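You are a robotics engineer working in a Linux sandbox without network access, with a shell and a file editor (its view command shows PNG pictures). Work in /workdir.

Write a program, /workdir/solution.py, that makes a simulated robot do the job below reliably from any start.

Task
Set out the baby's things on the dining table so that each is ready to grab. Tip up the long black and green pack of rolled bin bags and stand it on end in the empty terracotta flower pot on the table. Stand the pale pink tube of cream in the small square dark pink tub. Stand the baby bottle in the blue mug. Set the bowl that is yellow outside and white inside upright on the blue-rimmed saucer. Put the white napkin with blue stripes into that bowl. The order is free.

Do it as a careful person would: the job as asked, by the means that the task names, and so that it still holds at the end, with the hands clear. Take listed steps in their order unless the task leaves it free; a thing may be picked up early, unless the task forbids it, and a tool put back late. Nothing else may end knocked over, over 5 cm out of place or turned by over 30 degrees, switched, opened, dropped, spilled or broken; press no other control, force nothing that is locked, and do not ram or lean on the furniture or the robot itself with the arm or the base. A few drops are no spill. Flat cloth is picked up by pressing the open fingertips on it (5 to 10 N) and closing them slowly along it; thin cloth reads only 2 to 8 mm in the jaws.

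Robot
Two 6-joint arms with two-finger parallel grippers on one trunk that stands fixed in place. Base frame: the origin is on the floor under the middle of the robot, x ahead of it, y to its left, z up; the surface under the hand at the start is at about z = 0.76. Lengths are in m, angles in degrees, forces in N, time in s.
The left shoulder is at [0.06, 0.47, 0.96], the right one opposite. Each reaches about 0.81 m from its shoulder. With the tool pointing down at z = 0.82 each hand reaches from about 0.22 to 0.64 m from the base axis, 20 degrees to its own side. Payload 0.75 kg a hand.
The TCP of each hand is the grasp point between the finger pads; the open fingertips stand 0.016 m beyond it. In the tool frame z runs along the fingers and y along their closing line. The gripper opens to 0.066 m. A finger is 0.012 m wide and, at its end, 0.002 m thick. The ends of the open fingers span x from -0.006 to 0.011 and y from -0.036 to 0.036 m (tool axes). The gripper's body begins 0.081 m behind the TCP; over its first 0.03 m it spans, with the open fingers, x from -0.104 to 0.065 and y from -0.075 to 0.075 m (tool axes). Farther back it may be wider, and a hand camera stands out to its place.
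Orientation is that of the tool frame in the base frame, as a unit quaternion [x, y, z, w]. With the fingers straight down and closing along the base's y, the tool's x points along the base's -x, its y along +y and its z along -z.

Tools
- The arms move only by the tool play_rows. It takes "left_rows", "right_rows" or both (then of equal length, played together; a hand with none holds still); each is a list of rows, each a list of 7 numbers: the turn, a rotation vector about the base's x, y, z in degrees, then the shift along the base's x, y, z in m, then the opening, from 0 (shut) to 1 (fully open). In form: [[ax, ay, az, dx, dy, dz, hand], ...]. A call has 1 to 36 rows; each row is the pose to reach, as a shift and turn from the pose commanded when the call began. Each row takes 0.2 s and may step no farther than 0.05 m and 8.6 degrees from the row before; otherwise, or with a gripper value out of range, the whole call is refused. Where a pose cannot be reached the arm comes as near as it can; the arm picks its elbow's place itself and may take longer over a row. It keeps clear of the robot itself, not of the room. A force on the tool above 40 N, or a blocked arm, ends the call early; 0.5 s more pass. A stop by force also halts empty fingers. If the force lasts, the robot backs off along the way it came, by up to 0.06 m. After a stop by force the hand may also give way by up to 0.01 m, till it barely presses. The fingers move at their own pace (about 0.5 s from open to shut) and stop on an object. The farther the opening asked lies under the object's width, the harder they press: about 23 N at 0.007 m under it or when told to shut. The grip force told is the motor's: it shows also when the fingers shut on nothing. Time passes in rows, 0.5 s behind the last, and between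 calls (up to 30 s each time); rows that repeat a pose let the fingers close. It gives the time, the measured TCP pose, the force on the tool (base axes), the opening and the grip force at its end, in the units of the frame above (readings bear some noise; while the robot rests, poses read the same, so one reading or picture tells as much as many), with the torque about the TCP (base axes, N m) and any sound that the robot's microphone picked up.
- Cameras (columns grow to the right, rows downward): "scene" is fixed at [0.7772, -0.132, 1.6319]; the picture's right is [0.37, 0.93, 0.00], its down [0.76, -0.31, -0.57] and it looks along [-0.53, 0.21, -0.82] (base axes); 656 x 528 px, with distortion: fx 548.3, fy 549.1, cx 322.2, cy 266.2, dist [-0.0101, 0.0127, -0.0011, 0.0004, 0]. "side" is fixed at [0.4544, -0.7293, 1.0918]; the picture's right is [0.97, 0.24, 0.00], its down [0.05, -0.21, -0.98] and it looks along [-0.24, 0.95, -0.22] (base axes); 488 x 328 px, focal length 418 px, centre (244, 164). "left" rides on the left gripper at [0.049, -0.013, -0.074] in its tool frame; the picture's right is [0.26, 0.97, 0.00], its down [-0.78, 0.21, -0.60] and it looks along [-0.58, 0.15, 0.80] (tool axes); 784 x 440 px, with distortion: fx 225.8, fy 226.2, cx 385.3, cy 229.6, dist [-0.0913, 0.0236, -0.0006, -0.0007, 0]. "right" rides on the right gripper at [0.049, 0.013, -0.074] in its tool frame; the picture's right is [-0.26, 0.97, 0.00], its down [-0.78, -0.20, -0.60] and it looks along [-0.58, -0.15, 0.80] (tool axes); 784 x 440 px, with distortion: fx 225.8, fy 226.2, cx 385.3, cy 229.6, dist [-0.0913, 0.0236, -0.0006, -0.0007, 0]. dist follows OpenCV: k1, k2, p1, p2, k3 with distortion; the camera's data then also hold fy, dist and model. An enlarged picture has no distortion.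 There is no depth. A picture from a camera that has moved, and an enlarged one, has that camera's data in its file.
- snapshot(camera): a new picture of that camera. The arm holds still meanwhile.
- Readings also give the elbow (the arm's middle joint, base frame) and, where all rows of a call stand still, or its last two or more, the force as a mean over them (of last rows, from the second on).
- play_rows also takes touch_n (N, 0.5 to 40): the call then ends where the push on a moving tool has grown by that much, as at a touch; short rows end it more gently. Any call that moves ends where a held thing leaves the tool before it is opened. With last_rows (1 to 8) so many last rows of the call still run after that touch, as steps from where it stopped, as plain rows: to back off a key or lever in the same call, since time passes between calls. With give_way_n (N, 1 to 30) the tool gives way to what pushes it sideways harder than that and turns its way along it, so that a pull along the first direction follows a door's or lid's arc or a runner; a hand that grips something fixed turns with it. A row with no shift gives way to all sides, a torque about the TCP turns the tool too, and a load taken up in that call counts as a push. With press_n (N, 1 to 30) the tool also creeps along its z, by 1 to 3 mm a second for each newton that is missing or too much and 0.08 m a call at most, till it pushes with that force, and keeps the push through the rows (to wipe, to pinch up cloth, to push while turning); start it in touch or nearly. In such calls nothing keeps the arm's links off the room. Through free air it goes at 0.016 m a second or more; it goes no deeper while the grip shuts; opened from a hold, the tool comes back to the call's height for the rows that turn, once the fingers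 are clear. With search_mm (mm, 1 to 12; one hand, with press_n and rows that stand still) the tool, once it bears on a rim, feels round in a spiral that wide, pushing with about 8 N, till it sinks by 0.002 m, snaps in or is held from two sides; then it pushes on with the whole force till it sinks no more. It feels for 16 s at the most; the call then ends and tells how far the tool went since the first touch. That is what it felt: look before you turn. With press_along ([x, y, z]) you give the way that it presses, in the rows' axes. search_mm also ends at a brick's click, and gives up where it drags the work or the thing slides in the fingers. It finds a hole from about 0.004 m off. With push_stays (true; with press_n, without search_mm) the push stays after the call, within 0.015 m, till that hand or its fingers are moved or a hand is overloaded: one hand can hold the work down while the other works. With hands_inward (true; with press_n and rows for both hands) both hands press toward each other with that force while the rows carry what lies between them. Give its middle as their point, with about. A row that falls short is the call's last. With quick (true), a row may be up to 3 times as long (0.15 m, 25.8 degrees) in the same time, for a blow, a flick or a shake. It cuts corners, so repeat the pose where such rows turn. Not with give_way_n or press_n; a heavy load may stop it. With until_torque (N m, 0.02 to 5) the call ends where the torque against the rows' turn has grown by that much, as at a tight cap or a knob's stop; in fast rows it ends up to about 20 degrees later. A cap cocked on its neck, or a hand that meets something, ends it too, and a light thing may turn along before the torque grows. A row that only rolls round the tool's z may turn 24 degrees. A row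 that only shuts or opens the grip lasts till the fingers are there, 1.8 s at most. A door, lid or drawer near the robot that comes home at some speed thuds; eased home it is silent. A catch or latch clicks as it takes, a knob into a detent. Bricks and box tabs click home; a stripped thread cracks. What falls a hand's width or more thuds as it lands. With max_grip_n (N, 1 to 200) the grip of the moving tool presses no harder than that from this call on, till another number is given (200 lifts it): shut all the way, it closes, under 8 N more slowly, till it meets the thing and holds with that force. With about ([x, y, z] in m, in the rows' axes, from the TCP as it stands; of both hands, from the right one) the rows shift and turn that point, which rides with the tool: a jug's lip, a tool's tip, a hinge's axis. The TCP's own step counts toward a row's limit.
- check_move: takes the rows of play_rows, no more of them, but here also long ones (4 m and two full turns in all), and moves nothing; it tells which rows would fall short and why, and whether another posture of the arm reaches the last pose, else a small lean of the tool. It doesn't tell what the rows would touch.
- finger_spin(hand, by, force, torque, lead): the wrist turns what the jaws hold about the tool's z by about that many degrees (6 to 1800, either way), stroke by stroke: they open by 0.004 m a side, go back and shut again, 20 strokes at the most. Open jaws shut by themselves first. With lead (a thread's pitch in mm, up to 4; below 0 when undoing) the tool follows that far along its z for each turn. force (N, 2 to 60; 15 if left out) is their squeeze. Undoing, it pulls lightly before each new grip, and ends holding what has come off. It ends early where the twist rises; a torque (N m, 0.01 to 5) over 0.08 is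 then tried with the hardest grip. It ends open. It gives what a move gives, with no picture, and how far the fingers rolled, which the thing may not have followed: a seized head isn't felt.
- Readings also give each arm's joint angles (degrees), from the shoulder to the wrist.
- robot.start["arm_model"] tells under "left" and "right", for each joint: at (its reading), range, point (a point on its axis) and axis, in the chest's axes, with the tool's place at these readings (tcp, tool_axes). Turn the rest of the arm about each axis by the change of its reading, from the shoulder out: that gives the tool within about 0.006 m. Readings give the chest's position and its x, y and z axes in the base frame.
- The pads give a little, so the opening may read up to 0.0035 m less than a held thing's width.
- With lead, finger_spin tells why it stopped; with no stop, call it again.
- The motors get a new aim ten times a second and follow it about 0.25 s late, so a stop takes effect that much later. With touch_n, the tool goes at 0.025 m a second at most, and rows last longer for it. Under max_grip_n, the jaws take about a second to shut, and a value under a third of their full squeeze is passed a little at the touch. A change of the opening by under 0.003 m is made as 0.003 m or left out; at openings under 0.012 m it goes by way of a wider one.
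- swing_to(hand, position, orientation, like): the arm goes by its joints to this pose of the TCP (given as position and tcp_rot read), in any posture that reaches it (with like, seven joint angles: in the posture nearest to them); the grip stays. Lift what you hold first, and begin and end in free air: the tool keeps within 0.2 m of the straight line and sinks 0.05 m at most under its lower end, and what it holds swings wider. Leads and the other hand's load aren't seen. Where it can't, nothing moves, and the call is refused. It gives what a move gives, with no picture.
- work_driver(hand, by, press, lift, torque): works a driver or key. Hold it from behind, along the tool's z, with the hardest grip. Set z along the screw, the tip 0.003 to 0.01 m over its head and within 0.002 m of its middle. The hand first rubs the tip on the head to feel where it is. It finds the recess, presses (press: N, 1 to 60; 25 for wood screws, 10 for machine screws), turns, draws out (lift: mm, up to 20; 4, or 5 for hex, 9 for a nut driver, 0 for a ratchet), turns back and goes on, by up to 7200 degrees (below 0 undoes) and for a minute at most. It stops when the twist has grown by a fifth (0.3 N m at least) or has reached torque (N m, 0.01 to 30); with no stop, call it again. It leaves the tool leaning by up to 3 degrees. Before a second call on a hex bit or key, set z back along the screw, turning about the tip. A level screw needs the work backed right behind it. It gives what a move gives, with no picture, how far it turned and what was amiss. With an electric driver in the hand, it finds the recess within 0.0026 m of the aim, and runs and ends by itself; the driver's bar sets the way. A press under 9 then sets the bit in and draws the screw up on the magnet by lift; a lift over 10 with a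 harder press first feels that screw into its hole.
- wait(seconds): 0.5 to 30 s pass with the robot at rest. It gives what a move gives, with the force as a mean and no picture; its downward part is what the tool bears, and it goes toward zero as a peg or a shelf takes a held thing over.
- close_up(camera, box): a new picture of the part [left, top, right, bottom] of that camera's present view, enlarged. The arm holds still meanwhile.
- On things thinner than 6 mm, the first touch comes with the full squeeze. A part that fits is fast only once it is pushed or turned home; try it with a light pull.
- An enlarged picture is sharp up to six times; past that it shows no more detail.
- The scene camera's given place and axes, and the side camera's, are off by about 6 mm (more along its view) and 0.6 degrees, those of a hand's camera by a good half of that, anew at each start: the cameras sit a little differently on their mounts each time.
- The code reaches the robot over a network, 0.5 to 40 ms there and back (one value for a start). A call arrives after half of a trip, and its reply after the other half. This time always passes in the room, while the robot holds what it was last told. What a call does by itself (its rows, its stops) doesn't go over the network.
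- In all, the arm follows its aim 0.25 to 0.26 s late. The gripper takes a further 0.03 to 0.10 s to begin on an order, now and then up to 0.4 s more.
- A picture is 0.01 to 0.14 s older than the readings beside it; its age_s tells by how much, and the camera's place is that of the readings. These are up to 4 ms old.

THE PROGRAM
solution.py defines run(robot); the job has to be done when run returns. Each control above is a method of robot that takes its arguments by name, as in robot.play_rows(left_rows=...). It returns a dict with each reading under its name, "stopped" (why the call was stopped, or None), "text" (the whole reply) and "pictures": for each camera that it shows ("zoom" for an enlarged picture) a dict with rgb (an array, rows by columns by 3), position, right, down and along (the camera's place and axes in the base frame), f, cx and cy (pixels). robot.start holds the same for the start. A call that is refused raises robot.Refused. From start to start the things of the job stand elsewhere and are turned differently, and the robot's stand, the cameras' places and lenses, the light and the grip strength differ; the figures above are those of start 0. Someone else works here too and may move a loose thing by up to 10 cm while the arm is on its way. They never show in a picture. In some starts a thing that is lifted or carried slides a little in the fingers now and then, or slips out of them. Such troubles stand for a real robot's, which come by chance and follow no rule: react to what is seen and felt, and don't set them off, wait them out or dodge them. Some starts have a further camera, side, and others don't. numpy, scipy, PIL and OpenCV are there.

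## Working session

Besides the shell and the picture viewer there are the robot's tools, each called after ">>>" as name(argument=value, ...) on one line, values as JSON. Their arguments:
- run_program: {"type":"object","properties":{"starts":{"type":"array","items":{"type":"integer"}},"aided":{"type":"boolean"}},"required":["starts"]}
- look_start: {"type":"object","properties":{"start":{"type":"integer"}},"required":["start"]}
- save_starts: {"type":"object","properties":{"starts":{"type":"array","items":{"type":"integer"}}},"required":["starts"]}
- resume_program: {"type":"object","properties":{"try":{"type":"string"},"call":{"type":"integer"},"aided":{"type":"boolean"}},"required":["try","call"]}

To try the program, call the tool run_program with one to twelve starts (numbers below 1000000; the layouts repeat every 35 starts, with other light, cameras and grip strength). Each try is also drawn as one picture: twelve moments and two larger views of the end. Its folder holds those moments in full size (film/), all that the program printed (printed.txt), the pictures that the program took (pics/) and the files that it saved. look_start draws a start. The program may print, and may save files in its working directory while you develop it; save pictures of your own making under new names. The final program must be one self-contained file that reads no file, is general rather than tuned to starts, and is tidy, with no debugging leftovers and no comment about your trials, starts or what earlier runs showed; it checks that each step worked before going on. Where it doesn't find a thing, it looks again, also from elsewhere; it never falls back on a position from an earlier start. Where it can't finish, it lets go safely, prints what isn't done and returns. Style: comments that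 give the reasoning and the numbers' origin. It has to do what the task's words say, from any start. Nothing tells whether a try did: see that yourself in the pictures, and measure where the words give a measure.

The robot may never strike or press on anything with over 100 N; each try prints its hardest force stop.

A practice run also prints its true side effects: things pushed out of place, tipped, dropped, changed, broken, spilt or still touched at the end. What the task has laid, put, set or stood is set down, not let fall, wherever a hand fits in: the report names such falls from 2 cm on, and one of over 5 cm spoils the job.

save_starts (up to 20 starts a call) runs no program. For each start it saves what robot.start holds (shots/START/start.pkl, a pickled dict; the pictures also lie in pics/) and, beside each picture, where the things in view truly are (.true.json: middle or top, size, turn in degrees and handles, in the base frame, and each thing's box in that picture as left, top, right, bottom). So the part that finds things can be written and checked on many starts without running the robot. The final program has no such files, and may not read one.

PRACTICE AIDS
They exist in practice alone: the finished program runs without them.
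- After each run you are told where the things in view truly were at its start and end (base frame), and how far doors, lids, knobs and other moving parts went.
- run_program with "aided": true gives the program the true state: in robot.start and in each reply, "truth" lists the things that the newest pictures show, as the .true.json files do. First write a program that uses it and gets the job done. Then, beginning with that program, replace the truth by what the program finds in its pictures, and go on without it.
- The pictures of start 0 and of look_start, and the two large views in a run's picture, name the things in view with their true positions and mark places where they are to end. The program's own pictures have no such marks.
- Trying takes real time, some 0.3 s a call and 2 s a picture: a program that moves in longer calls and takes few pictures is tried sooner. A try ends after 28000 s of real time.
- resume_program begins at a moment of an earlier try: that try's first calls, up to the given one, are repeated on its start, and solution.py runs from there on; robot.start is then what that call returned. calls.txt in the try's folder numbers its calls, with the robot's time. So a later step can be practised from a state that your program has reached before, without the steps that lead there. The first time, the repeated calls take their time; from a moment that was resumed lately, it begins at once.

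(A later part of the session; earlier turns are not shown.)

```bash
cd /workdir && cat src/b_view.py
```

```text
# ----------------------------------------------------------------- pictures

# Colours as ranges of log(R/G), log(G/B) and log brightness, after the picture has been
# balanced so that the yellow tablecloth reads CLOTH. That takes out exposure and colour cast.
CLOTH = np.array([0.10, 0.32, 0.0])
COLOURS = {
    "crimson": [((0.7, 9), (-9, 0.05), (-9, 9))],
    "clay": [((0.40, 1.1), (0.22, 9), (-9, 0.3))],
    "white": [((-0.02, 0.14), (-0.02, 0.20), (-0.6, 9))],
    "china": [((-0.02, 0.16), (0.02, 0.23), (-1.5, 9))],
    "pink": [((0.14, 0.55), (-0.2, 0.10), (-0.8, 9))],
    "salmon": [((0.17, 0.6), (-0.02, 0.19), (-0.8, 9))],
    "green": [((-9, -0.15), (0.25, 9), (-9, 9))],
    "wrapper": [((-9, -0.1), (0.2, 9), (-9, 9)), ((-9, 0.22), (-0.3, 0.15), (-9, -0.8)), ((-9, 0.35), (-0.3, 0.33), (-9, -1.3))],
    "black": [((-9, 0.25), (-0.3, 0.2), (-9, -0.75))],
    "blue": [((-9, -0.15), (-9, -0.45), (-9, 9))],
    "stripe": [((-0.4, -0.07), (-0.45, -0.06), (-1.3, 9))],
    "napkin": [((-0.4, 0.14), (-0.45, 0.16), (-1.1, 9))],
}
SOFT = np.array([0.05, 0.06, 0.3])      # over this much beyond its range a colour fades out


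def sample(image, uv):
    flat = uv.reshape(len(uv), -1, 2).astype(np.float32)
    return cv2.remap(image, flat, None, cv2.INTER_LINEAR).reshape(uv.shape[:-1] + image.shape[2:])


class Body:
    """Something whose pose is estimated: a thing or a camera. It may ride on a carrier (a hand, a pot)."""

    def __init__(self, pose, name=None):
        self.name, self.carrier, self.place = name, None, pose

    @property
    def pose(self):
        return self.carrier.pose * self.place if self.carrier else self.place

    def hand_to(self, carrier):
        self.carrier, self.place = carrier, carrier.pose.inv() * self.pose if carrier else self.pose

    def basis(self):
        """Turn and shift, in base axes, for each of the six numbers that correct the pose."""
        return np.kron(np.eye(2), self.pose.R)

    def correct(self, step):
        self.place = self.place * Pose(step[3:], rotation(step[:3]))

    @property
    def lying(self):
        return abs(self.pose.R[2, 2]) < 0.5

    def spread(self, degrees, mm):
        """Covariance of those six numbers, for a doubt about and along the base's axes."""
        sigma = np.r_[np.radians(degrees) * np.ones(3), np.ones(3) * mm / 1000]
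        return self.basis().T @ np.diag(sigma ** 2) @ self.basis()

    def leeway(self, mm):
        """The same for a move of about `mm`, in the ways that are open to a thing where it is."""
        if isinstance(self.carrier, Arm):       # between the pads it mostly swings about the closing line
            link = np.kron(np.eye(2), self.place.R.T)
            link[3:, :3] = self.place.R.T @ np.cross(self.place.p, np.eye(3))
            sigma = mm * np.r_[np.radians([0.8, 2, 0.8]), 0.001, 0.0004, 0.001]
            return link @ np.diag(sigma ** 2) @ link.T
        if self.carrier:
            return self.spread(mm, mm)
        yaw = mm if self.lying or self.name in SYMMETRY else 0.02       # on the table it slides, turns or rolls
        roll = np.radians(mm) * (self.lying and self.name == "pack")
        return self.spread(np.array([0.02, 0.02, yaw]), np.array([mm, mm, 0.05])) + np.diag([0, 0, roll ** 2, 0, 0, 0])


class Doubt:
    """Joint covariance of the poses of some bodies."""

    def __init__(self, spreads):
        self.columns, self.matrix = {}, np.zeros((0, 0))
        for body, spread in spreads.items():
            self.reset(body, spread)

    def reset(self, body, spread):
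        if body not in self.columns:
            self.columns[body] = slice(len(self.matrix), len(self.matrix) + 6)
            self.matrix = np.pad(self.matrix, (0, 6))
        self.matrix[self.columns[body]] = self.matrix[:, self.columns[body]] = 0
        self.widen(body, spread)

    def widen(self, body, spread):
        self.matrix[self.columns[body], self.columns[body]] += spread


def camera_pose(picture):
    axes = np.array([picture["right"], picture["down"], picture["along"]], float).T
    return Pose(picture["position"], Rotation.from_matrix(axes).as_matrix())


class View:
    """One picture, taken by a camera that sits at `mount` on `body`."""

    def __init__(self, picture, body, mount=Pose()):
        self.body, self.mount = body, mount
        self.f = np.array([picture["f"], picture.get("fy", picture["f"])])
        self.centre = np.array([picture["cx"], picture["cy"]])
        self.dist = np.array(picture.get("dist", np.zeros(5)))
        self.rgb = cv2.GaussianBlur(picture["rgb"].astype(np.float32), (0, 0), 0.7)
        self.light = cv2.GaussianBlur(picture["rgb"].astype(np.float32) ** 2, (0, 0), 0.7)
        self.free = np.pad(np.ones(np.array(self.rgb.shape[:2]) - 6, np.float32), 3)
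        self.maps = {}
        r, g, b = np.log(self.rgb + 12).transpose(2, 0, 1)     # 12: keeps the grain of dark pixels small
        self.tone = np.dstack([r - g, g - b, (r + g + b) / 3])
        self.tone += (CLOTH - self.cloth_tone()).astype(np.float32)

    @property
    def pose(self):
        return self.body.pose * self.mount

    def cloth_tone(self):
        grid = np.stack(np.meshgrid(np.arange(0.25, 0.75, 0.01), np.arange(-0.2, 0.42, 0.01), TABLE), -1)
        tones = sample(self.tone, self.project(grid.reshape(-1, 3)))
        yellow = (abs(tones[:, 0] - 0.1) < 0.16) & (abs(tones[:, 1] - 0.37) < 0.2) & (tones[:, 2] > 4.2)
        return np.median(tones[yellow], 0) if yellow.sum() > 30 else CLOTH + [0, 0, 5.1]

    def pixels(self, local):
        """Pixels of points in the camera's frame; points behind it land far outside the picture."""
        x, y = (np.clip(local[..., i] / np.maximum(local[..., 2], 1e-3), -4, 4) for i in (0, 1))
        k1, k2, p1, p2, k3 = self.dist
        r2 = x * x + y * y
        k = 1 + r2 * (k1 + r2 * (k2 + r2 * k3))
        k += 2 * (p1 * y + p2 * x)
        return np.stack([(x * k + p2 * r2) * self.f[0] + self.centre[0], (y * k + p1 * r2) * self.f[1] + self.centre[1]], -1)

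    def project(self, points):
        return self.pixels(self.pose.local(points))

    def like(self, colour):
        """How much each pixel looks like the colour, 0 to 1. For "line": how blue and dark it is."""
        if colour not in self.maps:
            if colour == "line":
                self.maps[colour] = self.tone @ np.float32([-1, -1, -0.7])
            else:
                fits = []
                for ranges in np.array(COLOURS[colour], np.float32):
                    beyond = np.maximum(ranges[:, 0] - self.tone, self.tone - ranges[:, 1]) / SOFT
                    fits.append(np.clip(1 - np.maximum.reduce(list(beyond.transpose(2, 0, 1))), 0, 1))
                self.maps[colour] = np.max(fits, 0).astype(np.float32)
        return self.maps[colour]

    def outline(self, points, count):
        """Points along the outline of a convex set: in space, in pixels, and their outward normals."""
        pose = self.pose
        nearness = 1 / np.linalg.norm(points - pose.p, axis=1, keepdims=True)
        rays = (points - pose.p) * nearness
        # The hull is taken as seen straight on, so that it is right also for things beside the camera.
        ahead = unit(rays.mean(0))
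        across = unit(np.array([ahead[1], -ahead[0], 0]) + 1e-6)
        flat = rays @ np.c_[across, np.cross(ahead, across)] / np.maximum(rays @ ahead, 0.02)[:, None]
        loop = cv2.convexHull(flat.astype(np.float32), returnPoints=False)[:, 0]
        corners = np.c_[rays, nearness][np.r_[loop, loop[0]]]
        run = np.r_[0, np.cumsum(np.linalg.norm(np.diff(corners[:, :3], axis=0), axis=1))]
        at = ((np.arange(count) + 0.5) / count + np.array([[0], [0.002], [-0.002]])) * run[-1]
        mixed = np.stack([np.interp(at, run, column) for column in corners.T], -1)
        on = pose.p + mixed[..., :3] / mixed[..., 3:]
        uv = self.pixels(pose.local(on))
        along = (uv[1] - uv[2]) / (np.linalg.norm(uv[1] - uv[2], axis=1, keepdims=True) + 1e-9)
        return on[0], uv[0], along[:, ::-1] * [1, -1]

    def cover(self, points, margin):
        """Mark what lies behind a piece of the robot as not seen."""
        depth = self.pose.local(points)[:, 2]
        if depth.max() > 0.02:
            forward = np.maximum(0.005 - depth, 0)[:, None] * self.pose.R[:, 2]
            polygon = np.clip(self.outline(points + forward, 300)[1], -3000, 3000).astype(np.int32)
            cv2.fillPoly(self.free, [polygon], 0)
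            cv2.polylines(self.free, [polygon], True, 0, 2 * margin)

    def contrast(self, colour, uv, normal, gap):
        """How well the pixels `gap` to either side of the points fit an outline of the colour, 0 to 1."""
        image = self.like(colour)
        inside, outside = sample(image, uv - gap * normal), sample(image, uv + gap * normal)
        if colour == "line":        # the blue lines stand out by 0.1 to 0.5, by distance
            return np.clip((sample(image, uv) - np.maximum(inside, outside)) / 0.12, 0, 1)
        return np.clip(inside - outside, 0, 1)


class Trace:
    """The stretches of one part's outline that nothing hides in a view."""

    def __init__(self, view, thing, part, things):
        self.view, self.thing, self.colour = view, thing, part.colour
        eye = view.pose.p
        size = part.radius * view.f[0] / np.linalg.norm(thing.pose.apply(part.middle) - eye)
        count = int(np.clip(1.2 * size, 24, 80))
        points, uv, normal = view.outline(thing.pose.apply(part.points), count)
        depth = view.pose.local(points)[:, 2]
        seen = (sample(view.free, uv) > 0.99) & (depth > 0.02)
        sight = (eye - points) / np.linalg.norm(eye - points, axis=1, keepdims=True)
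        for other in things if seen.any() else ():
            for piece in SHAPES[other.name]:
                if piece is part or piece.planes is None:
                    continue
                if np.linalg.norm(np.cross(other.pose.apply(piece.middle) - points, sight), axis=1).min() > piece.radius + 0.003:
                    continue
                if other is not thing:
                    start, grown = points + 0.004 * sight, 0.002
                elif piece.colour == part.colour:       # no edge shows in front of the same colour either
                    start, grown = points - 0.2 * sight, -0.0005
                else:
                    start, grown = points + 0.004 * sight, -0.0005
                seen &= ~piece.blocks(other.pose.local(start), other.pose.local(eye), grown)
        self.points, self.uv, self.normal = points[seen], uv[seen], normal[seen]
        self.weight = min(1.0, 30 / count)          # neighbouring points share their errors
        self.scale = view.f[0] / np.maximum(depth[seen], 0.05) / 1000           # pixels per mm
        self.gap = np.maximum(1.8, 2.2 * self.scale * (self.colour == "line"))[:, None, None]

    def match(self, reach):
        """For each point: pixels along its normal to the best edge within reach, and how good that is."""
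        steps = np.arange(-reach - 1, reach + 1.1, 0.5)
        normal = self.normal[:, None]
        uv = self.uv[:, None] + steps[:, None] * normal
        fits = self.view.contrast(self.colour, uv, normal, self.gap) * sample(self.view.free, uv)
        if self.colour == "line":
            blue = self.view.like("line")
            peak = 2 * sample(blue, uv) - sample(blue, uv - self.gap * normal) - sample(blue, uv + self.gap * normal)
        else:
            peak = np.linalg.norm(sample(self.view.light, uv + 0.7 * normal) - sample(self.view.light, uv - 0.7 * normal), axis=2)
        # The colour says which edge it is, the steepest change says exactly where it lies.
        top = np.zeros(peak.shape, bool)
        top[:, 1:-1] = (peak[:, 1:-1] >= peak[:, 2:]) & (peak[:, 1:-1] > peak[:, :-2])
        fits = cv2.dilate(fits, np.ones((1, 3))) * top
        best = (fits * np.maximum(peak, 0) ** 0.3 * np.exp(-0.5 * (steps / (1.2 * reach)) ** 2)).argmax(1)
        rows, best = np.arange(len(best)), np.clip(best, 1, len(steps) - 2)
        a, b, c = (peak[rows, best + k] for k in (-1, 0, 1))
        fine = np.clip((c - a) / np.maximum(2 * b - a - c, 1e-6) / 4, -0.25, 0.25)
        return steps[best] + fine, fits[rows, best]


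def traces(views, wanted, things):
    found = [Trace(view, thing, part, things) for view in views for thing in wanted
             for part in SHAPES[thing.name] if part.colour]
    return [trace for trace in found if len(trace.points) > 2]


def support(views, thing, things):
    """Share of the thing's expected outline that the pictures show, and on how many points that rests."""
    hits = total = 0.0
    for trace in traces(views, [thing], things):
        offset, fits = trace.match(3)
        hits += trace.weight * (np.minimum(1.5 * fits, 1) * (abs(offset) < 1.3 + 0.8 * trace.scale)).sum()
        total += trace.weight * len(fits)
    return hits / max(total, 1), total


def fit(views, wanted, things, doubt, reaches, guesses=None):
    """Correct the bodies in `doubt` until the outlines of the `wanted` things lie on the edges in the pictures.

    Robust least squares, a round for each of the `reaches` (mm), with the doubt as its prior;
    the doubt shrinks by what the pictures tell."""
    prior = normal = np.linalg.inv(doubt.matrix)
    moved = np.zeros(len(prior))
    for body, step in (guesses or {}).items():
        body.correct(step)
        moved[doubt.columns[body]] = step
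    for reach in reaches:
        rows, offsets, weights, widths = [], [], [], []
        for trace in traces(views, wanted, things):
            pixels = max(3, round(reach * max(np.median(trace.scale), 0.5)))
            offset, fits = trace.match(pixels)
            slope = ((trace.view.project(trace.points + 1e-4 * np.eye(3)[:, None]) - trace.uv) * trace.normal).sum(2).T / 1e-4
            row = np.zeros((len(offset), len(prior)))
            for body, sign in ((trace.thing, 1), (trace.thing.carrier, 1), (trace.view.body, -1)):
                if body in doubt.columns:
                    lever = trace.points - body.pose.p
                    row[:, doubt.columns[body]] += sign * np.c_[np.cross(lever, slope), slope] @ body.basis()
            sigma = np.hypot(0.7, 0.7 * trace.scale)        # grain of the picture, and 0.7 mm of the shapes
            rows.append(row)
            offsets.append(offset)
            weights.append(fits * trace.weight / sigma ** 2)
            widths.append(np.maximum(sigma, pixels / 4))
        if not rows:
            break
        J, offset, weight, width = (np.concatenate(v) for v in (rows, offsets, weights, widths))
        step = np.zeros(len(prior))
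        for widen in (3, 2, 1.5, 1, 1, 1):
            w = weight / (1 + ((offset - J @ step) / (widen * 1.5 * width)) ** 2) ** 2
            normal = J.T @ (w[:, None] * J) + prior
            step = np.linalg.solve(normal, J.T @ (w * offset) - prior @ moved)
        moved += step
        for body, column in doubt.columns.items():
            body.correct(step[column])
    doubt.matrix = np.linalg.inv(normal)


def merit(views, thing, things):
    """The support, marked down where little of the thing can be seen."""
    share, total = support(views, thing, things)
    return share * total / (total + 10)


CELL = 0.005        # step of the searches


def square(half):
    """Level shifts that fill a square."""
    within = np.arange(-half, half - 1e-9, CELL)
    return np.c_[tuple(grid(within, within, [0.0]))]


def rough_fit(name, poses, offsets, views):
    """Try each of the poses with each of the offsets. Returns the best score and its pose."""
    scores = np.zeros((len(poses.p), len(offsets)))
    for view in views:
        gap = 1.5 + CELL * view.f[0] / max(np.linalg.norm(poses.p.mean(0) - view.pose.p), 0.15)
        for part in SHAPES[name]:
            if part.colour:
                points, _, normal = map(np.array, zip(*(view.outline(each, 20) for each in poses.apply(part.points))))
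                uv = view.project(points[:, None] + offsets[:, None])
                scores += (view.contrast(part.colour, uv, normal[:, None], gap) * sample(view.free, uv)).sum(2)
    pose, offset = np.unravel_index(scores.argmax(), scores.shape)
    return scores.max(), poses[pose].shifted(offsets[offset])


def on_table(name, views, lying, near=None):
    """The likeliest poses of a thing anywhere on the table, or within 0.15 m of `near`."""
    tile = 0.06
    offsets = square(tile / 2)
    key = [part for part in SHAPES[name] if part.colour not in (None, "line")][-1]
    yaws = np.arange(0, 360, 12) if lying else np.arange(0, SYMMETRY.get(name, 1), 20)
    # Outlines are only tried on the tiles where most of the views show the thing's own colour.
    tiles = np.c_[tuple(grid(np.arange(0.23, 0.76, tile), np.arange(-0.27, 0.6, tile)))]
    if near is not None:
        tiles = tiles[np.linalg.norm(tiles - near[:2], axis=1) < 0.15]
    height = TABLE + (LYING[name][1] if lying else key.middle[2])
    spots = np.c_[tiles, np.full(len(tiles), height)][:, None] + 1.5 * offsets
    shown = sum(sample(view.like(key.colour), view.project(spots)) for view in views) if len(tiles) else spots[..., 0]
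    promise = np.sort(shown, axis=1)[:, -6:].mean(1)
    tiles = tiles[np.argsort(-promise)[:min((promise > 0.5).sum(), 360 // len(yaws))]]
    peaks = [rough_fit(name, resting(name, lying, x, y, yaws), offsets, views) for x, y in tiles]
    return [pose for _, pose in sorted(peaks, key=lambda peak: -peak[0])[:4]]


def best_of(name, poses, carrier, views, others):
    """Fit the thing from each of the poses; returns the best merit and the thing as it was fitted."""
    best = (0.0, None)
    for pose in poses:
        thing = Body(pose, name)
        thing.hand_to(carrier)
        fit(views, [thing], others + [thing], Doubt({thing: thing.leeway(6 if carrier else 15)}), (12, 7, 4))
        best = max(best, (merit(views, thing, others + [thing]), thing), key=lambda pair: pair[0])
    return best


def aim(view, things):
    """First guess for a camera that is far off: the correction that turns it, by up to 9 degrees
    about each axis, so that the outlines fit best."""
    found, pose = traces([view], things, things), view.body.pose
    best = np.zeros(3)
    for degrees, gap in ((np.arange(-9, 9.1, 1.5), 5), (np.arange(-1.5, 1.6, 0.5), 2.5)):
        turns = best + np.radians(np.stack(np.meshgrid(degrees, degrees, degrees[::2]), -1).reshape(-1, 3)) @ pose.R.T
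        score = -0.05 * (np.degrees(turns) ** 2).sum(1)
        for trace in found:
            uv = view.project(Pose(pose.p, rotation(-turns)).apply(trace.points - pose.p))
            score += trace.weight * (view.contrast(trace.colour, uv, trace.normal, gap) * sample(view.free, uv)).sum(1)
        best = turns[score.argmax()]
    return np.linalg.solve(view.body.basis(), np.r_[best, 0, 0, 0])
```

```bash
cd /workdir && cat src/e_world.py
```

```text
# ------------------------------------------------------------ what is where

# Things in the order in which they are sought: those of a colour of their own first.
PLAIN, OTHERS = ["pot", "tub", "tissue box", "mug", "tube", "bottle"], ["saucer", "bowl", "pack"]
# How far from its holder's middle (m) and how far from upright (degrees) a thing can be when it is in.
PLAY = {"tube": (0.035, 25), "bottle": (0.015, 14), "pack": (0.035, 28), "bowl": (0.014, 9)}
FOUND, SURE = 0.33, 0.62        # merits; wrong places stay under the first, clear views reach the second


def middle(thing):
    return thing.pose.apply(HEIGHT[thing.name] / 2 * UP)


def swung(thing):
    """Poses that a held thing can take by swinging about the closing line and sliding down."""
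    swing, slide = grid(np.arange(-60, 61, 5), [0, 0.008, 0.016, 0.024])
    poses = thing.carrier.pose * Pose(R=turn("y", swing)) * thing.place
    return poses.backed(slide * np.sign(thing.pose.R[2, 2]))


def in_holder(name, holder):
    """Poses of a thing that stands or leans in its holder, whichever way it is turned."""
    lean, toward, yaw = grid({"pack": [0, 10, 20], "tube": [0, 15], "bottle": [0, 6], "bowl": [0]}[name],
                             np.arange(0, 360, 45), np.arange(0, SYMMETRY.get(name, 1), 30))
    keep = (lean > 0) | (toward == 0)
    return (holder.pose * Pose(JOBS[name][1] * UP, turn("z", toward) @ turn("y", lean) @ turn("z", yaw - toward)))[keep]


class World:
    """The poses of all things, cameras and hands, kept up to date from pictures."""

    def __init__(self, robot):
        self.robot, self.things, self.views = robot, {}, []
        self.moves = 0          # counts the times that a thing turned out to be elsewhere
        self.last_seen = {}     # where things were when they slipped from the hand
        self.napkin_stowed = False
        pictures = robot.start["pictures"]
        self.arms = {side: Arm(robot, side) for side in SHOULDER}
        self.cameras = [Body(camera_pose(pictures[name]), name) for name in ("scene", "side") if name in pictures]
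        # The task sheet's figures for the cameras; for the joints, what adds up to its 2 to 6 degrees.
        self.doubt = Doubt({camera: np.diag(np.r_[np.radians([0.6] * 3), 0.005, 0.005, 0.01] ** 2) for camera in self.cameras})
        for arm in self.arms.values():
            self.doubt.reset(arm, np.diag(np.radians([1.5, 2, 2.5, 3, 3.5, 2.5]) ** 2))
            self.seat_camera(arm, pictures[arm.name])

    def all(self, *but):
        return [thing for name, thing in self.things.items() if name not in but]

    def missing(self):
        return [name for name in PLAIN + OTHERS if name not in self.things]

    def lose(self, name):
        self.last_seen[name] = middle(self.things.pop(name))

    def undone(self):
        return [name for name in JOBS if not self.seated(name)] + ["napkin"] * (not self.napkin_stowed)

    @staticmethod
    def seat_camera(arm, picture):
        """Find how the hand's camera truly sits, from the fingertips in its picture."""
        view, tips = View(picture, Body(arm.pose), arm.mount), Body(arm.pose, "fingers")
        fit([view], [tips], [tips], Doubt({tips: tips.spread(0.35, 3.5)}), (5, 3, 2, 1))
        arm.mount = tips.pose.inv() * view.pose

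    def view(self, body):
        picture = self.robot.snapshot(camera=body.name)["pictures"][body.name]
        view = View(picture, body, body.mount if isinstance(body, Arm) else Pose())
        for arm in self.arms.values():
            for points in map(arm.pose.apply, fingers(arm.width)) if arm is body else arm.pieces():
                view.cover(points, 7 if arm is body else 3)
        return view

    def survey(self):
        """The first look: find what is plain to see from above, then line up each further camera on that."""
        views = self.views = [self.view(body) for body in self.cameras + list(self.arms.values())]
        for name in PLAIN:
            self.seek(name, views[:1])
        for count in range(2, len(views) + 1):
            newest = views[count - 1]
            fit(views[:count], self.all(), self.all(), self.doubt, (20, 12, 6), {newest.body: aim(newest, self.all())})
        for arm in self.arms.values():
            arm.travelled = np.zeros(6)
        self.review(PLAIN)

    def look(self, arm, *watched):
        """Correct all poses from new pictures of the fixed cameras and of this hand's.

        The watched things are those that the hand is about to meet: they are checked more strictly."""
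        for each in self.arms.values():     # the joints' offsets change with the posture
            self.doubt.widen(each, np.diag((np.radians(0.1) + 0.025 * np.minimum(each.travelled, 0.8)) ** 2))
            each.travelled = np.zeros(6)
        for thing in self.all():
            self.doubt.widen(thing, thing.leeway(3 if thing.carrier is arm or thing.name in watched else 0.7))
        self.views = [self.view(body) for body in self.cameras + [arm]]
        fit(self.views, self.all(), self.all(), self.doubt, (22, 14, 8, 4, 2))
        self.review(watched)

    def review(self, watched):
        """Seek anew what is still missing, or does not show where it should."""
        changed = False
        for name in PLAIN + OTHERS:
            if name in self.things:
                shown = np.array([support([view], self.things[name], self.all()) for view in self.views])
                share, total = shown[shown[:, 1] > 5].T
                if not len(share) or (np.average(share, weights=total) > 0.6 if name in watched else share.max() > 0.45):
                    continue
            changed |= self.seek(name, self.views)
        if changed:
            fit(self.views, self.all(), self.all(), self.doubt, (10, 5, 2))

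    def whereabouts(self, name, views):
        """The ways in which a thing can be placed, the likeliest first: each a carrier and some poses."""
        thing, holder = self.things.get(name), self.things.get(JOBS[name][0]) if name in JOBS else None
        if thing and isinstance(thing.carrier, Arm):
            yield thing.carrier, [rough_fit(name, swung(thing)[part::4], np.zeros((1, 3)), views)[1] for part in range(4)]
            return
        if thing:
            yield thing.carrier, [thing.pose]
        last = middle(thing) if thing else self.last_seen.get(name)
        if holder and last is not None and np.linalg.norm((last - holder.pose.p)[:2]) < 0.1:
            yield holder, [rough_fit(name, in_holder(name, holder), square(0.02), views)[1]]
        for near in [None] if last is None else [last, None]:
            for lying in [name == "pack"] + [True] * (name in ("tube", "bottle") and len(views) > 1):
                yield None, on_table(name, views, lying, near)

    def seek(self, name, views):
        """Search for a thing, and take it to be where it fits clearly better than at its old place."""
        old = merit(views, self.things[name], self.all()) if name in self.things else 0
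        score, found = max(FOUND, old + 0.06), None
        for carrier, poses in self.whereabouts(name, views):
            score, found = max((score, found), best_of(name, poses, carrier, views, self.all(name)), key=lambda pair: pair[0])
            if found and score > SURE:
                break
        if found:
            thing = self.things.setdefault(name, found)
            self.moves += thing is found or apart(thing.pose, found.pose) > 0.01
            thing.carrier, thing.place = found.carrier, found.place
            self.doubt.reset(thing, thing.leeway(6 if thing.carrier else 25))
        return found is not None

    def seated(self, name):
        """Whether the thing stands in (or on) its holder: foot down, near the middle, and steep enough."""
        holder, height, _ = JOBS[name]
        if name not in self.things or holder not in self.things or isinstance(self.things[name].carrier, Arm):
            return False
        foot = self.things[holder].pose.inv() * min(footings(self.things[name]), key=lambda end: end.p[2])
        off, lean = PLAY[name]
        return np.hypot(*foot.p[:2]) < off and foot.p[2] < height + 0.012 and foot.R[2, 2] > np.cos(np.radians(lean))

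    def stripes(self, height, hidden_by):
        """Points of a level plane where the newest pictures show thin blue lines on white."""
        points = np.stack(np.meshgrid(np.arange(0.19, 0.72, 0.002), np.arange(-0.3, 0.6, 0.002), height), -1)[:, :, 0]
        found = np.zeros(points.shape[:2], bool)
        for view in self.views:
            if view.pose.R[2, 2] > -0.45:       # seen from the side the lines run together
                continue
            masked = copy.copy(view)
            masked.free = view.free.copy()
            for thing in hidden_by:
                for part in SHAPES[thing.name]:
                    masked.cover(thing.pose.apply(part.points), 3)
            uv = view.project(points)
            tone = sample(view.tone, uv)
            # A stripe is 5 mm wide and lowers both colour ratios; the tablecloth's green stitches only the first.
            ground = cv2.morphologyEx(tone[..., :2], cv2.MORPH_CLOSE, np.ones((8, 8)))
            white = (abs(ground - [0.04, 0.0]) < [0.12, 0.16]).all(2) & (tone[..., 2] > -1.1)
            line = white & (ground - tone[..., :2] > [0.07, 0.035]).all(2) & (tone[..., :2].max(2) < 0)
            line &= sample(masked.free, uv) > 0.99
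            _, pieces, sizes, _ = cv2.connectedComponentsWithStats(line.astype(np.uint8))
            found |= line & (sizes[pieces, cv2.CC_STAT_AREA] >= 20)
        return points, found

    def napkin(self):
        """Points all over the napkin where it lies on the table; none if it is not seen there."""
        points, found = self.stripes(TABLE + 0.004, self.all())
        cloth = cv2.morphologyEx(found.astype(np.uint8), cv2.MORPH_CLOSE, np.ones((21, 21)))    # stripes are 31 mm apart
        count, patches = cv2.connectedComponents(cv2.morphologyEx(cloth, cv2.MORPH_OPEN, np.ones((7, 7))))
        sizes = np.bincount(patches[found & (patches > 0)], minlength=count)
        return points[(patches == sizes.argmax()) & (sizes.max() > 100)]        # one stripe covers about 130 cells

    def napkin_at_bowl(self):
        """From the hand's picture of the bowl from above: the share of its opening that shows stripes, and the
        cloth that lies out over the rim, as level offsets from the middle, each times the area that it stands for."""
        view = self.views[-1]
        angle, radius = np.meshgrid(np.radians(np.arange(0, 360, 3)), np.arange(0.01, 0.11, 0.001))
        outward = np.stack([np.cos(angle), np.sin(angle), 0 * angle], -1)
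        uv = view.project(self.things["bowl"].pose.p + HEIGHT["bowl"] * UP + radius[..., None] * outward)
        seen = sample(view.free, uv) > 0.99
        stripes = seen & (sample(view.like("stripe"), uv) > 0.5)
        # The yellow rim parts the white inside from the tablecloth's pale border, except where cloth covers it.
        pale = seen & (sample(view.like("napkin"), uv) > 0.5) & (cv2.dilate(stripes.astype(np.uint8), np.ones((33, 11))) > 0)
        over = np.minimum.accumulate(pale | (radius < 0.06)) & (radius > 0.067)
        area = radius * np.radians(3) * 0.001
        return np.average(stripes[radius < 0.06], weights=area[radius < 0.06]), (outward * area[..., None])[over]
```

```bash
cd /workdir && cat src/f_job.py
```

```text
# ------------------------------------------------------------------ the job

# An idle hand waits over the base plate, out of the other arm's way and of the cameras' view of the table.
REST = {side: Pose((0.17, 0.32 * sign, 1.06), turn("z", -40 * sign) @ DOWN) for side, sign in (("left", 1), ("right", -1))}
# Places to look from for a thing that is not found; they are above anything on the table.
LOOKOUTS = [(side, Pose((x, y, 1.04), turn("z", yaw) @ DOWN)) for side, x, y, yaw in (
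    ("left", 0.19, 0.16, -10), ("right", 0.20, -0.12, 10), ("left", 0.33, 0.34, -20), ("right", 0.36, -0.05, 30))]
# What the opening reads with the thing in the fingers; shut on nothing it reads under EMPTY.
GRIP_WIDTH = {"tube": (0.015, 0.05), "bottle": (0.04, 0.059), "pack": (0.035, 0.058), "bowl": (0.0012, 0.02)}
EMPTY = 0.0005
LIGHT_GRIP = 9          # N: holds the pack's weight several times over, but lets it swing
TOO_TIGHT = 100         # a cost from which a move would touch something
NAPKIN_HANGS = 0.33     # a fold or two open as it is lifted, and it hangs up to 0.25 m; the bowl's rim adds 0.07
TRIES = 5


def held_by(world, arm):
    return [thing for thing in world.all() if thing.carrier is arm]


def travel(world, arm, goal):
    """Take the hand, and what it holds, to a pose along a clear route."""
    load = held_by(world, arm)
    room = Room([thing for thing in world.all() if thing not in load])
    points = np.vstack([hand_skin(arm.width if load else max(arm.width, arm.opening * WIDEST))]
                       + [thing.place.apply(SKINS[thing.name]) for thing in load])
    arm.follow(plan_route(arm.name, arm.pose, goal, room, points)[1], 0.02 if load else 0.03)


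def rest(world, arm):
    if arm.miss(REST[arm.name]) > 0.05:
        arm.opening = 1.0
        travel(world, arm, REST[arm.name])


def use(world, side):
    """The arm on that side, once the other one is out of its way."""
    rest(world, world.arms["right" if side == "left" else "left"])
    return world.arms[side]


def look_around(world, satisfied):
    for side, pose in LOOKOUTS:
        if not satisfied():
            arm = use(world, side)
            travel(world, arm, pose)
            world.look(arm)


def require(world, *names):
    """Look for whatever is missing, as it may be in the way; the named things cannot be done without."""
    look_around(world, lambda: not world.missing())
    for name in set(names) & set(world.missing()):
        raise Trouble("the %s is not found" % name)


def reach(world, thing, plan):
    """Bring the open hand round the thing, looking on the way. False if the plan no longer holds."""
    arm, planned, moves = use(world, plan.side), plan.grasp(thing), world.moves
    arm.opening = plan.width / WIDEST
    travel(world, arm, within_reach(planned.backed(STAND_OFF).shifted(LIFT * UP), arm.name))
    for distances in ([STAND_OFF], [STAND_OFF / 2], [0, 0, 0]):
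        world.look(arm, thing.name)
        if world.moves > moves or apart(planned, plan.grasp(thing)) > 0.025:
            if distances[0] == 0:
                arm.go(arm.pose.backed(STAND_OFF / 2))
            return False
        arm.go(plan.grasp(thing).backed(distances[0]), tries=len(distances))
    if arm.miss(plan.grasp(thing)) > 0.008:
        raise Trouble("the hand did not get to the " + thing.name)
    return True


def grip(arm, name, force):
    arm.set_width(0, max_grip_n=force)
    low, high = GRIP_WIDTH[name]
    if not low < arm.width < high:
        raise Trouble("the fingers did not close on the " + name)


def check_hold(arm, name):
    if arm.width < EMPTY:
        raise Slip("the %s is not in the fingers" % name)


def release(world, arm, thing, width, carrier=None):
    arm.set_width(width)
    thing.hand_to(carrier)
    world.doubt.reset(thing, thing.leeway(6))
    arm.go(arm.pose.backed(STAND_OFF))
    world.look(arm, thing.name)


def draw_out(world, pack, plan, goal):
    """Slide the lying pack to where the fingers can get round it."""
    arm, step = world.arms[plan.side], plan.grasp(pack).step_to(goal)
    if reach(world, pack, plan):
        grip(arm, "pack", 15)
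        start = arm.pose
        arm.go(plan.grasp(pack).stepped(step).shifted(0.001 * UP), 0.006, tries=2)
        step = start.step_to(arm.pose) * [0, 0, 1, 1, 1, 0]
        pack.place = start.stepped(step) * start.inv() * pack.pose
        release(world, arm, pack, plan.width)


def approach(world, name, tried):
    """Plan how to take the thing and bring the hand round it. Plans that were tried before are avoided."""
    drags = []
    for _ in range(7):
        thing, holder, room = world.things[name], world.things[JOBS[name][0]], Room(world.all(name))
        plan = plan_move(thing, holder, room, tried)
        if name == "pack" and thing.lying and plan.cost > 25 and len(drags) < 3:
            drag, goal = plan_drag(thing, room, drags)
            if drag.cost + 8 < plan.cost and apart(drag.grasp(thing), goal) > 0.005:
                drags.append(drag)
                draw_out(world, thing, drag, goal)
                continue
        if plan.cost > TOO_TIGHT:
            raise Trouble("there is no room to take the " + name)
        tried.append(plan)
        if reach(world, thing, plan):
            return plan
        tried.pop()
    raise Trouble("the %s does not stay in place" % name)


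def set_down(world, thing, plan):
    """Carry the thing over its holder, line it up by eye, lower it and let go."""
    name, arm = thing.name, world.arms[plan.side]
    holder, hover = world.things[JOBS[name][0]], hover_height(name)

    def goal(yaw, height=0.0):
        return (seat(name, holder, yaw) * (thing.place * plan.footing).inv()).shifted(height * UP)

    def above(yaw):
        return (arm.pose.p - goal(yaw).p)[2]

    def off(yaw):
        return arm.miss(goal(yaw, above(yaw)))

    yaw = None
    for _ in range(9):
        check_hold(arm, name)
        world.look(arm, name, *[holder.name] * (yaw is not None))
        if yaw is None or off(yaw) > 0.025:
            cost = Room(world.all(name)).visit_cost(arm.name, goal(YAWS), hand_skin(plan.width), hover)
            if cost.min() > TOO_TIGHT:
                raise Trouble("the %s cannot be set down as it is held" % name)
            yaw = YAWS[np.argmin(cost + 0.5 * abs(joints(goal(YAWS), arm.name) - arm.q).max(1))]
            travel(world, arm, goal(yaw, hover))
        elif off(yaw) < 0.006 and above(yaw) < max(hover - 0.029, 0.016):
            break
        else:
            # In stages, so that a thing that did land on the rim is not pressed on it: over the rim, just inside.
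            arm.go(goal(yaw, max(hover - 0.035, 0.01) if off(yaw) < 0.005 else hover - 0.008), 0.008, tries=2)
    else:
        raise Trouble("the %s would not line up with the %s" % (name, holder.name))
    arm.go(goal(yaw, 0.004), 0.008)
    arm.go(goal(yaw, -0.003), 0.004)
    check_hold(arm, name)
    if above(yaw) > 0.012:
        raise Trouble("the %s does not go down" % name)
    release(world, arm, thing, plan.width, holder)


def put_back(world, thing, plan, path):
    """Leave a held thing on the table, the way it was raised, at the nearest place that is clear."""
    arm, room = world.arms[plan.side], Room(world.all(thing.name))
    body = (path[-1] * thing.place).apply(SKINS[thing.name])
    path = path.shifted((TABLE - body[:, 2].min()) * UP)
    shifts = np.c_[tuple(grid(np.arange(-0.2, 0.21, 0.02), np.arange(-0.2, 0.21, 0.02), [0.0]))]
    resting_skin = (path[0] * (plan.footing * plan.taken).inv()).apply(SKINS[thing.name])
    cost = (20 * np.linalg.norm(shifts, axis=1) + room.visit_cost(arm.name, path[0].shifted(shifts), hand_skin(plan.width), LIFT)
            + unease(room.clearance(Pose(shifts), resting_skin[resting_skin[:, 2] > TABLE + 0.012])))
    path = path.shifted(shifts[cost.argmin()])
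    travel(world, arm, path[-1].shifted(LIFT * UP))
    arm.go(path[-1], 0.006, tries=2)
    arm.set_width(0, rows=1, max_grip_n=LIGHT_GRIP)
    arm.follow(path[::-1], 0.008)


def set_out(world, name, tried):
    """Take one of the solid things, tip it up if it lies, and stand it in its holder."""
    require(world, name, JOBS[name][0])
    plan = approach(world, name, tried)
    arm, thing, force = world.arms[plan.side], world.things[name], JOBS[name][2]
    path, lying = plan.raising(thing), thing.lying
    grip(arm, name, LIGHT_GRIP if lying else force)
    thing.hand_to(arm)
    world.doubt.reset(thing, thing.leeway(3))
    for attempt in range(3):
        try:
            if lying and not attempt:
                arm.follow(path, 0.01)
                arm.go(path[-1])
                thing.place = (plan.footing * plan.held).inv()
            else:
                arm.go(arm.pose.shifted(LIFT * UP), 0.01)
            if lying:
                arm.set_width(0, rows=1, max_grip_n=force)
            return set_down(world, thing, plan)
        except Trouble as trouble:
            if isinstance(trouble, Slip) or thing.carrier is not arm:
                raise
            print("Trying again:", trouble)
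    put_back(world, thing, plan, path)
    raise Trouble("the %s was put back, to be taken another way" % name)


def hand_over(world, arm, place, height, across=None):
    """The easiest pose with the fingers straight down at a place, closing along `across` if that is given."""
    poses = Pose(place * [1, 1, 0] + height * UP, turn("z", YAWS) @ DOWN)
    in_bowl = "bowl" in world.things and np.linalg.norm((place - world.things["bowl"].pose.p)[:2]) < 0.03
    cost = Room(world.all("bowl", "saucer") if in_bowl else world.all()).visit_cost(arm.name, poses, hand_skin(WIDEST), 0.1)
    cost += 0.5 * abs(joints(poses, arm.name) - arm.q).max(1)
    if across is not None:
        cost += 12 * np.linalg.norm(np.cross(poses.R[..., 1], across), axis=1)
    if cost.min() > TOO_TIGHT:
        raise Trouble("there is no room for the hand at the napkin")
    return poses[cost.argmin()]


def pinch_off_table(world, arm):
    """Gather the napkin in its middle, along its length: across its width the folds make it too stiff."""
    pose = None
    for _ in range(5):
        look_around(world, lambda: len(world.napkin()))
        cloth = world.napkin()
        if not len(cloth):
            raise Trouble("the napkin is not found")
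        lengthwise = np.linalg.svd(cloth - cloth.mean(0), full_matrices=False)[2][0]
        last, pose = pose, hand_over(world, use(world, arm.name), cloth.mean(0), TABLE + 0.024, lengthwise)
        if last is not None and apart(last, pose) < 0.04:
            break
        arm.opening = 1.0
        travel(world, arm, pose.shifted(0.1 * UP))
        world.look(arm)
    else:
        raise Trouble("the napkin does not stay in place")
    arm.go(pose.shifted(0.02 * UP))
    arm.go(pose)
    # A second stroke gathers it further and catches more layers, so that it opens less when lifted.
    for stroke in range(4):
        if stroke:
            arm.play(np.zeros((4, 6)), 1.0)
        arm.play(np.zeros((8, 6)), 1.0, press_n=8)
        arm.play(np.zeros((17, 6)), np.maximum(1 - np.arange(1, 18) / 14, 0), press_n=8, max_grip_n=200)
        if stroke and arm.width > EMPTY:
            break


def pinch_in_bowl(world, arm, toward):
    """Take hold of the folds that stand up in the bowl, with the fingertips just clear of its floor."""
    bowl = world.things["bowl"].pose.p
    arm.opening = 0.05 / WIDEST
    pose = hand_over(world, arm, bowl + 0.008 * toward, bowl[2] + 0.031, toward)
    travel(world, arm, pose.shifted(0.09 * UP))
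    arm.go(pose, 0.008, tries=2)
    arm.set_width(0, rows=6, max_grip_n=200)


def inspect_bowl(world, arm):
    """Look into the bowl from above. Returns whether the napkin shows in it, and the way it hangs out, if it does."""
    for _ in range(3):
        bowl = world.things["bowl"].pose.p
        pose = hand_over(world, arm, bowl, bowl[2] + 0.04).shifted(0.18 * UP)
        arm.opening = 1.0
        travel(world, arm, pose)
        world.look(arm, "bowl")
        if np.linalg.norm(world.things["bowl"].pose.p - bowl) < 0.02:
            break
    share, outside = world.napkin_at_bowl()
    # Stripes cover a fifth of the cloth. A corner over the rim is some 5 cm2; a flap down the outside, 30.
    inside, hangs_out = share > 0.03, np.linalg.norm(outside, axis=1).sum() > 0.0014
    world.napkin_stowed = inside and not hangs_out
    return inside, unit(outside.sum(0)) if hangs_out else np.zeros(3)


def stow_napkin(world, tried):
    """Lift the napkin until it hangs free, lower it into the bowl and lay the pinched part on its floor."""
    require(world, "bowl")
    arm = use(world, "left")
    inside, hangs_out = inspect_bowl(world, arm) if tried else (False, np.zeros(3))
    if world.napkin_stowed:
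        return
    tried.append(inside and not (tried[-1] and len(world.napkin())))       # where one way failed, the other is next
    if tried[-1]:
        pinch_in_bowl(world, arm, hangs_out)
    else:
        pinch_off_table(world, arm)
    check_hold(arm, "napkin")
    arm.go(within_reach(arm.pose.shifted((TABLE + NAPKIN_HANGS - arm.pose.p[2]) * UP), arm.name), 0.02)
    # A part that hung out before is likely to hang to that side again, so the hand keeps to the other.
    for _ in range(3):
        check_hold(arm, "napkin")
        bowl = world.things["bowl"].pose.p
        pose = hand_over(world, arm, bowl, bowl[2] + 0.04)
        travel(world, arm, pose.shifted((NAPKIN_HANGS - 0.04) * UP - 0.035 * hangs_out))
        world.look(arm)
        if np.linalg.norm(world.things["bowl"].pose.p - bowl) < 0.015:
            break
    check_hold(arm, "napkin")
    arm.go(pose.shifted(0.1 * UP - 0.035 * hangs_out), 0.015)
    arm.go(pose.shifted(world.things["bowl"].pose.p - bowl))
    arm.set_width(0.04)
    arm.go(arm.pose.shifted(0.1 * UP))
    inspect_bowl(world, arm)


def get_clear(world, arm):
    """Open the hand and draw it back or up, whichever is freer. What it held has to be found again."""
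    arm.set_width(min(max(arm.width + 0.025, arm.opening * WIDEST), WIDEST))
    room, points = Room(world.all()), hand_skin(arm.width)
    ways = [straight(arm.pose, within_reach(arm.pose.backed(back).shifted((STAND_OFF - back) * UP), arm.name))
            for back in (STAND_OFF, STAND_OFF / 2, 0)]
    for thing in held_by(world, arm):
        world.lose(thing.name)
    arm.follow(min(ways, key=lambda way: np.minimum(room.cost(arm.name, way, points), 200).sum()), 0.01)
    arm.go(within_reach(arm.pose.shifted(STAND_OFF * UP), arm.name), 0.02)


def stand_back(world, in_trouble):
    """Take both hands to rest and look at everything."""
    for arm in world.arms.values():
        if held_by(world, arm) or in_trouble and arm.pose.p[2] < TABLE + 0.22:
            get_clear(world, arm)
    for arm in world.arms.values():
        rest(world, arm)
    for arm in world.arms.values():
        world.look(arm, *JOBS)


def attempt(step, *arguments):
    """Run a step; returns whether it went through."""
    try:
        step(*arguments)
    except Trouble as trouble:
        print("Trouble:", trouble)
        return False
    return True


def run(robot):
    world = World(robot)
    for arm in world.arms.values():
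        attempt(rest, world, arm)
    world.survey()
    tried, tries = {name: [] for name in [*JOBS, "napkin"]}, dict.fromkeys([*JOBS, "napkin"], 0)

    def pending():
        return [name for name in world.undone() if tries[name] < TRIES]

    while pending():
        # What has failed waits for the rest, which may make room for it; the napkin needs the bowl in place.
        name = min(pending(), key=lambda each: TRIES if each == "napkin" else tries[each])
        tries[name] += 1
        if name == "napkin":
            went_through = attempt(stow_napkin, world, tried[name])
        else:
            world.napkin_stowed &= name != "bowl"
            went_through = attempt(set_out, world, name, tried[name])
        if not went_through or not pending():
            for in_trouble in (not went_through, True, True):
                if attempt(stand_back, world, in_trouble):
                    break
    print("Not done: " + ", ".join(world.undone()) if world.undone() else "All five things are set out.")
```

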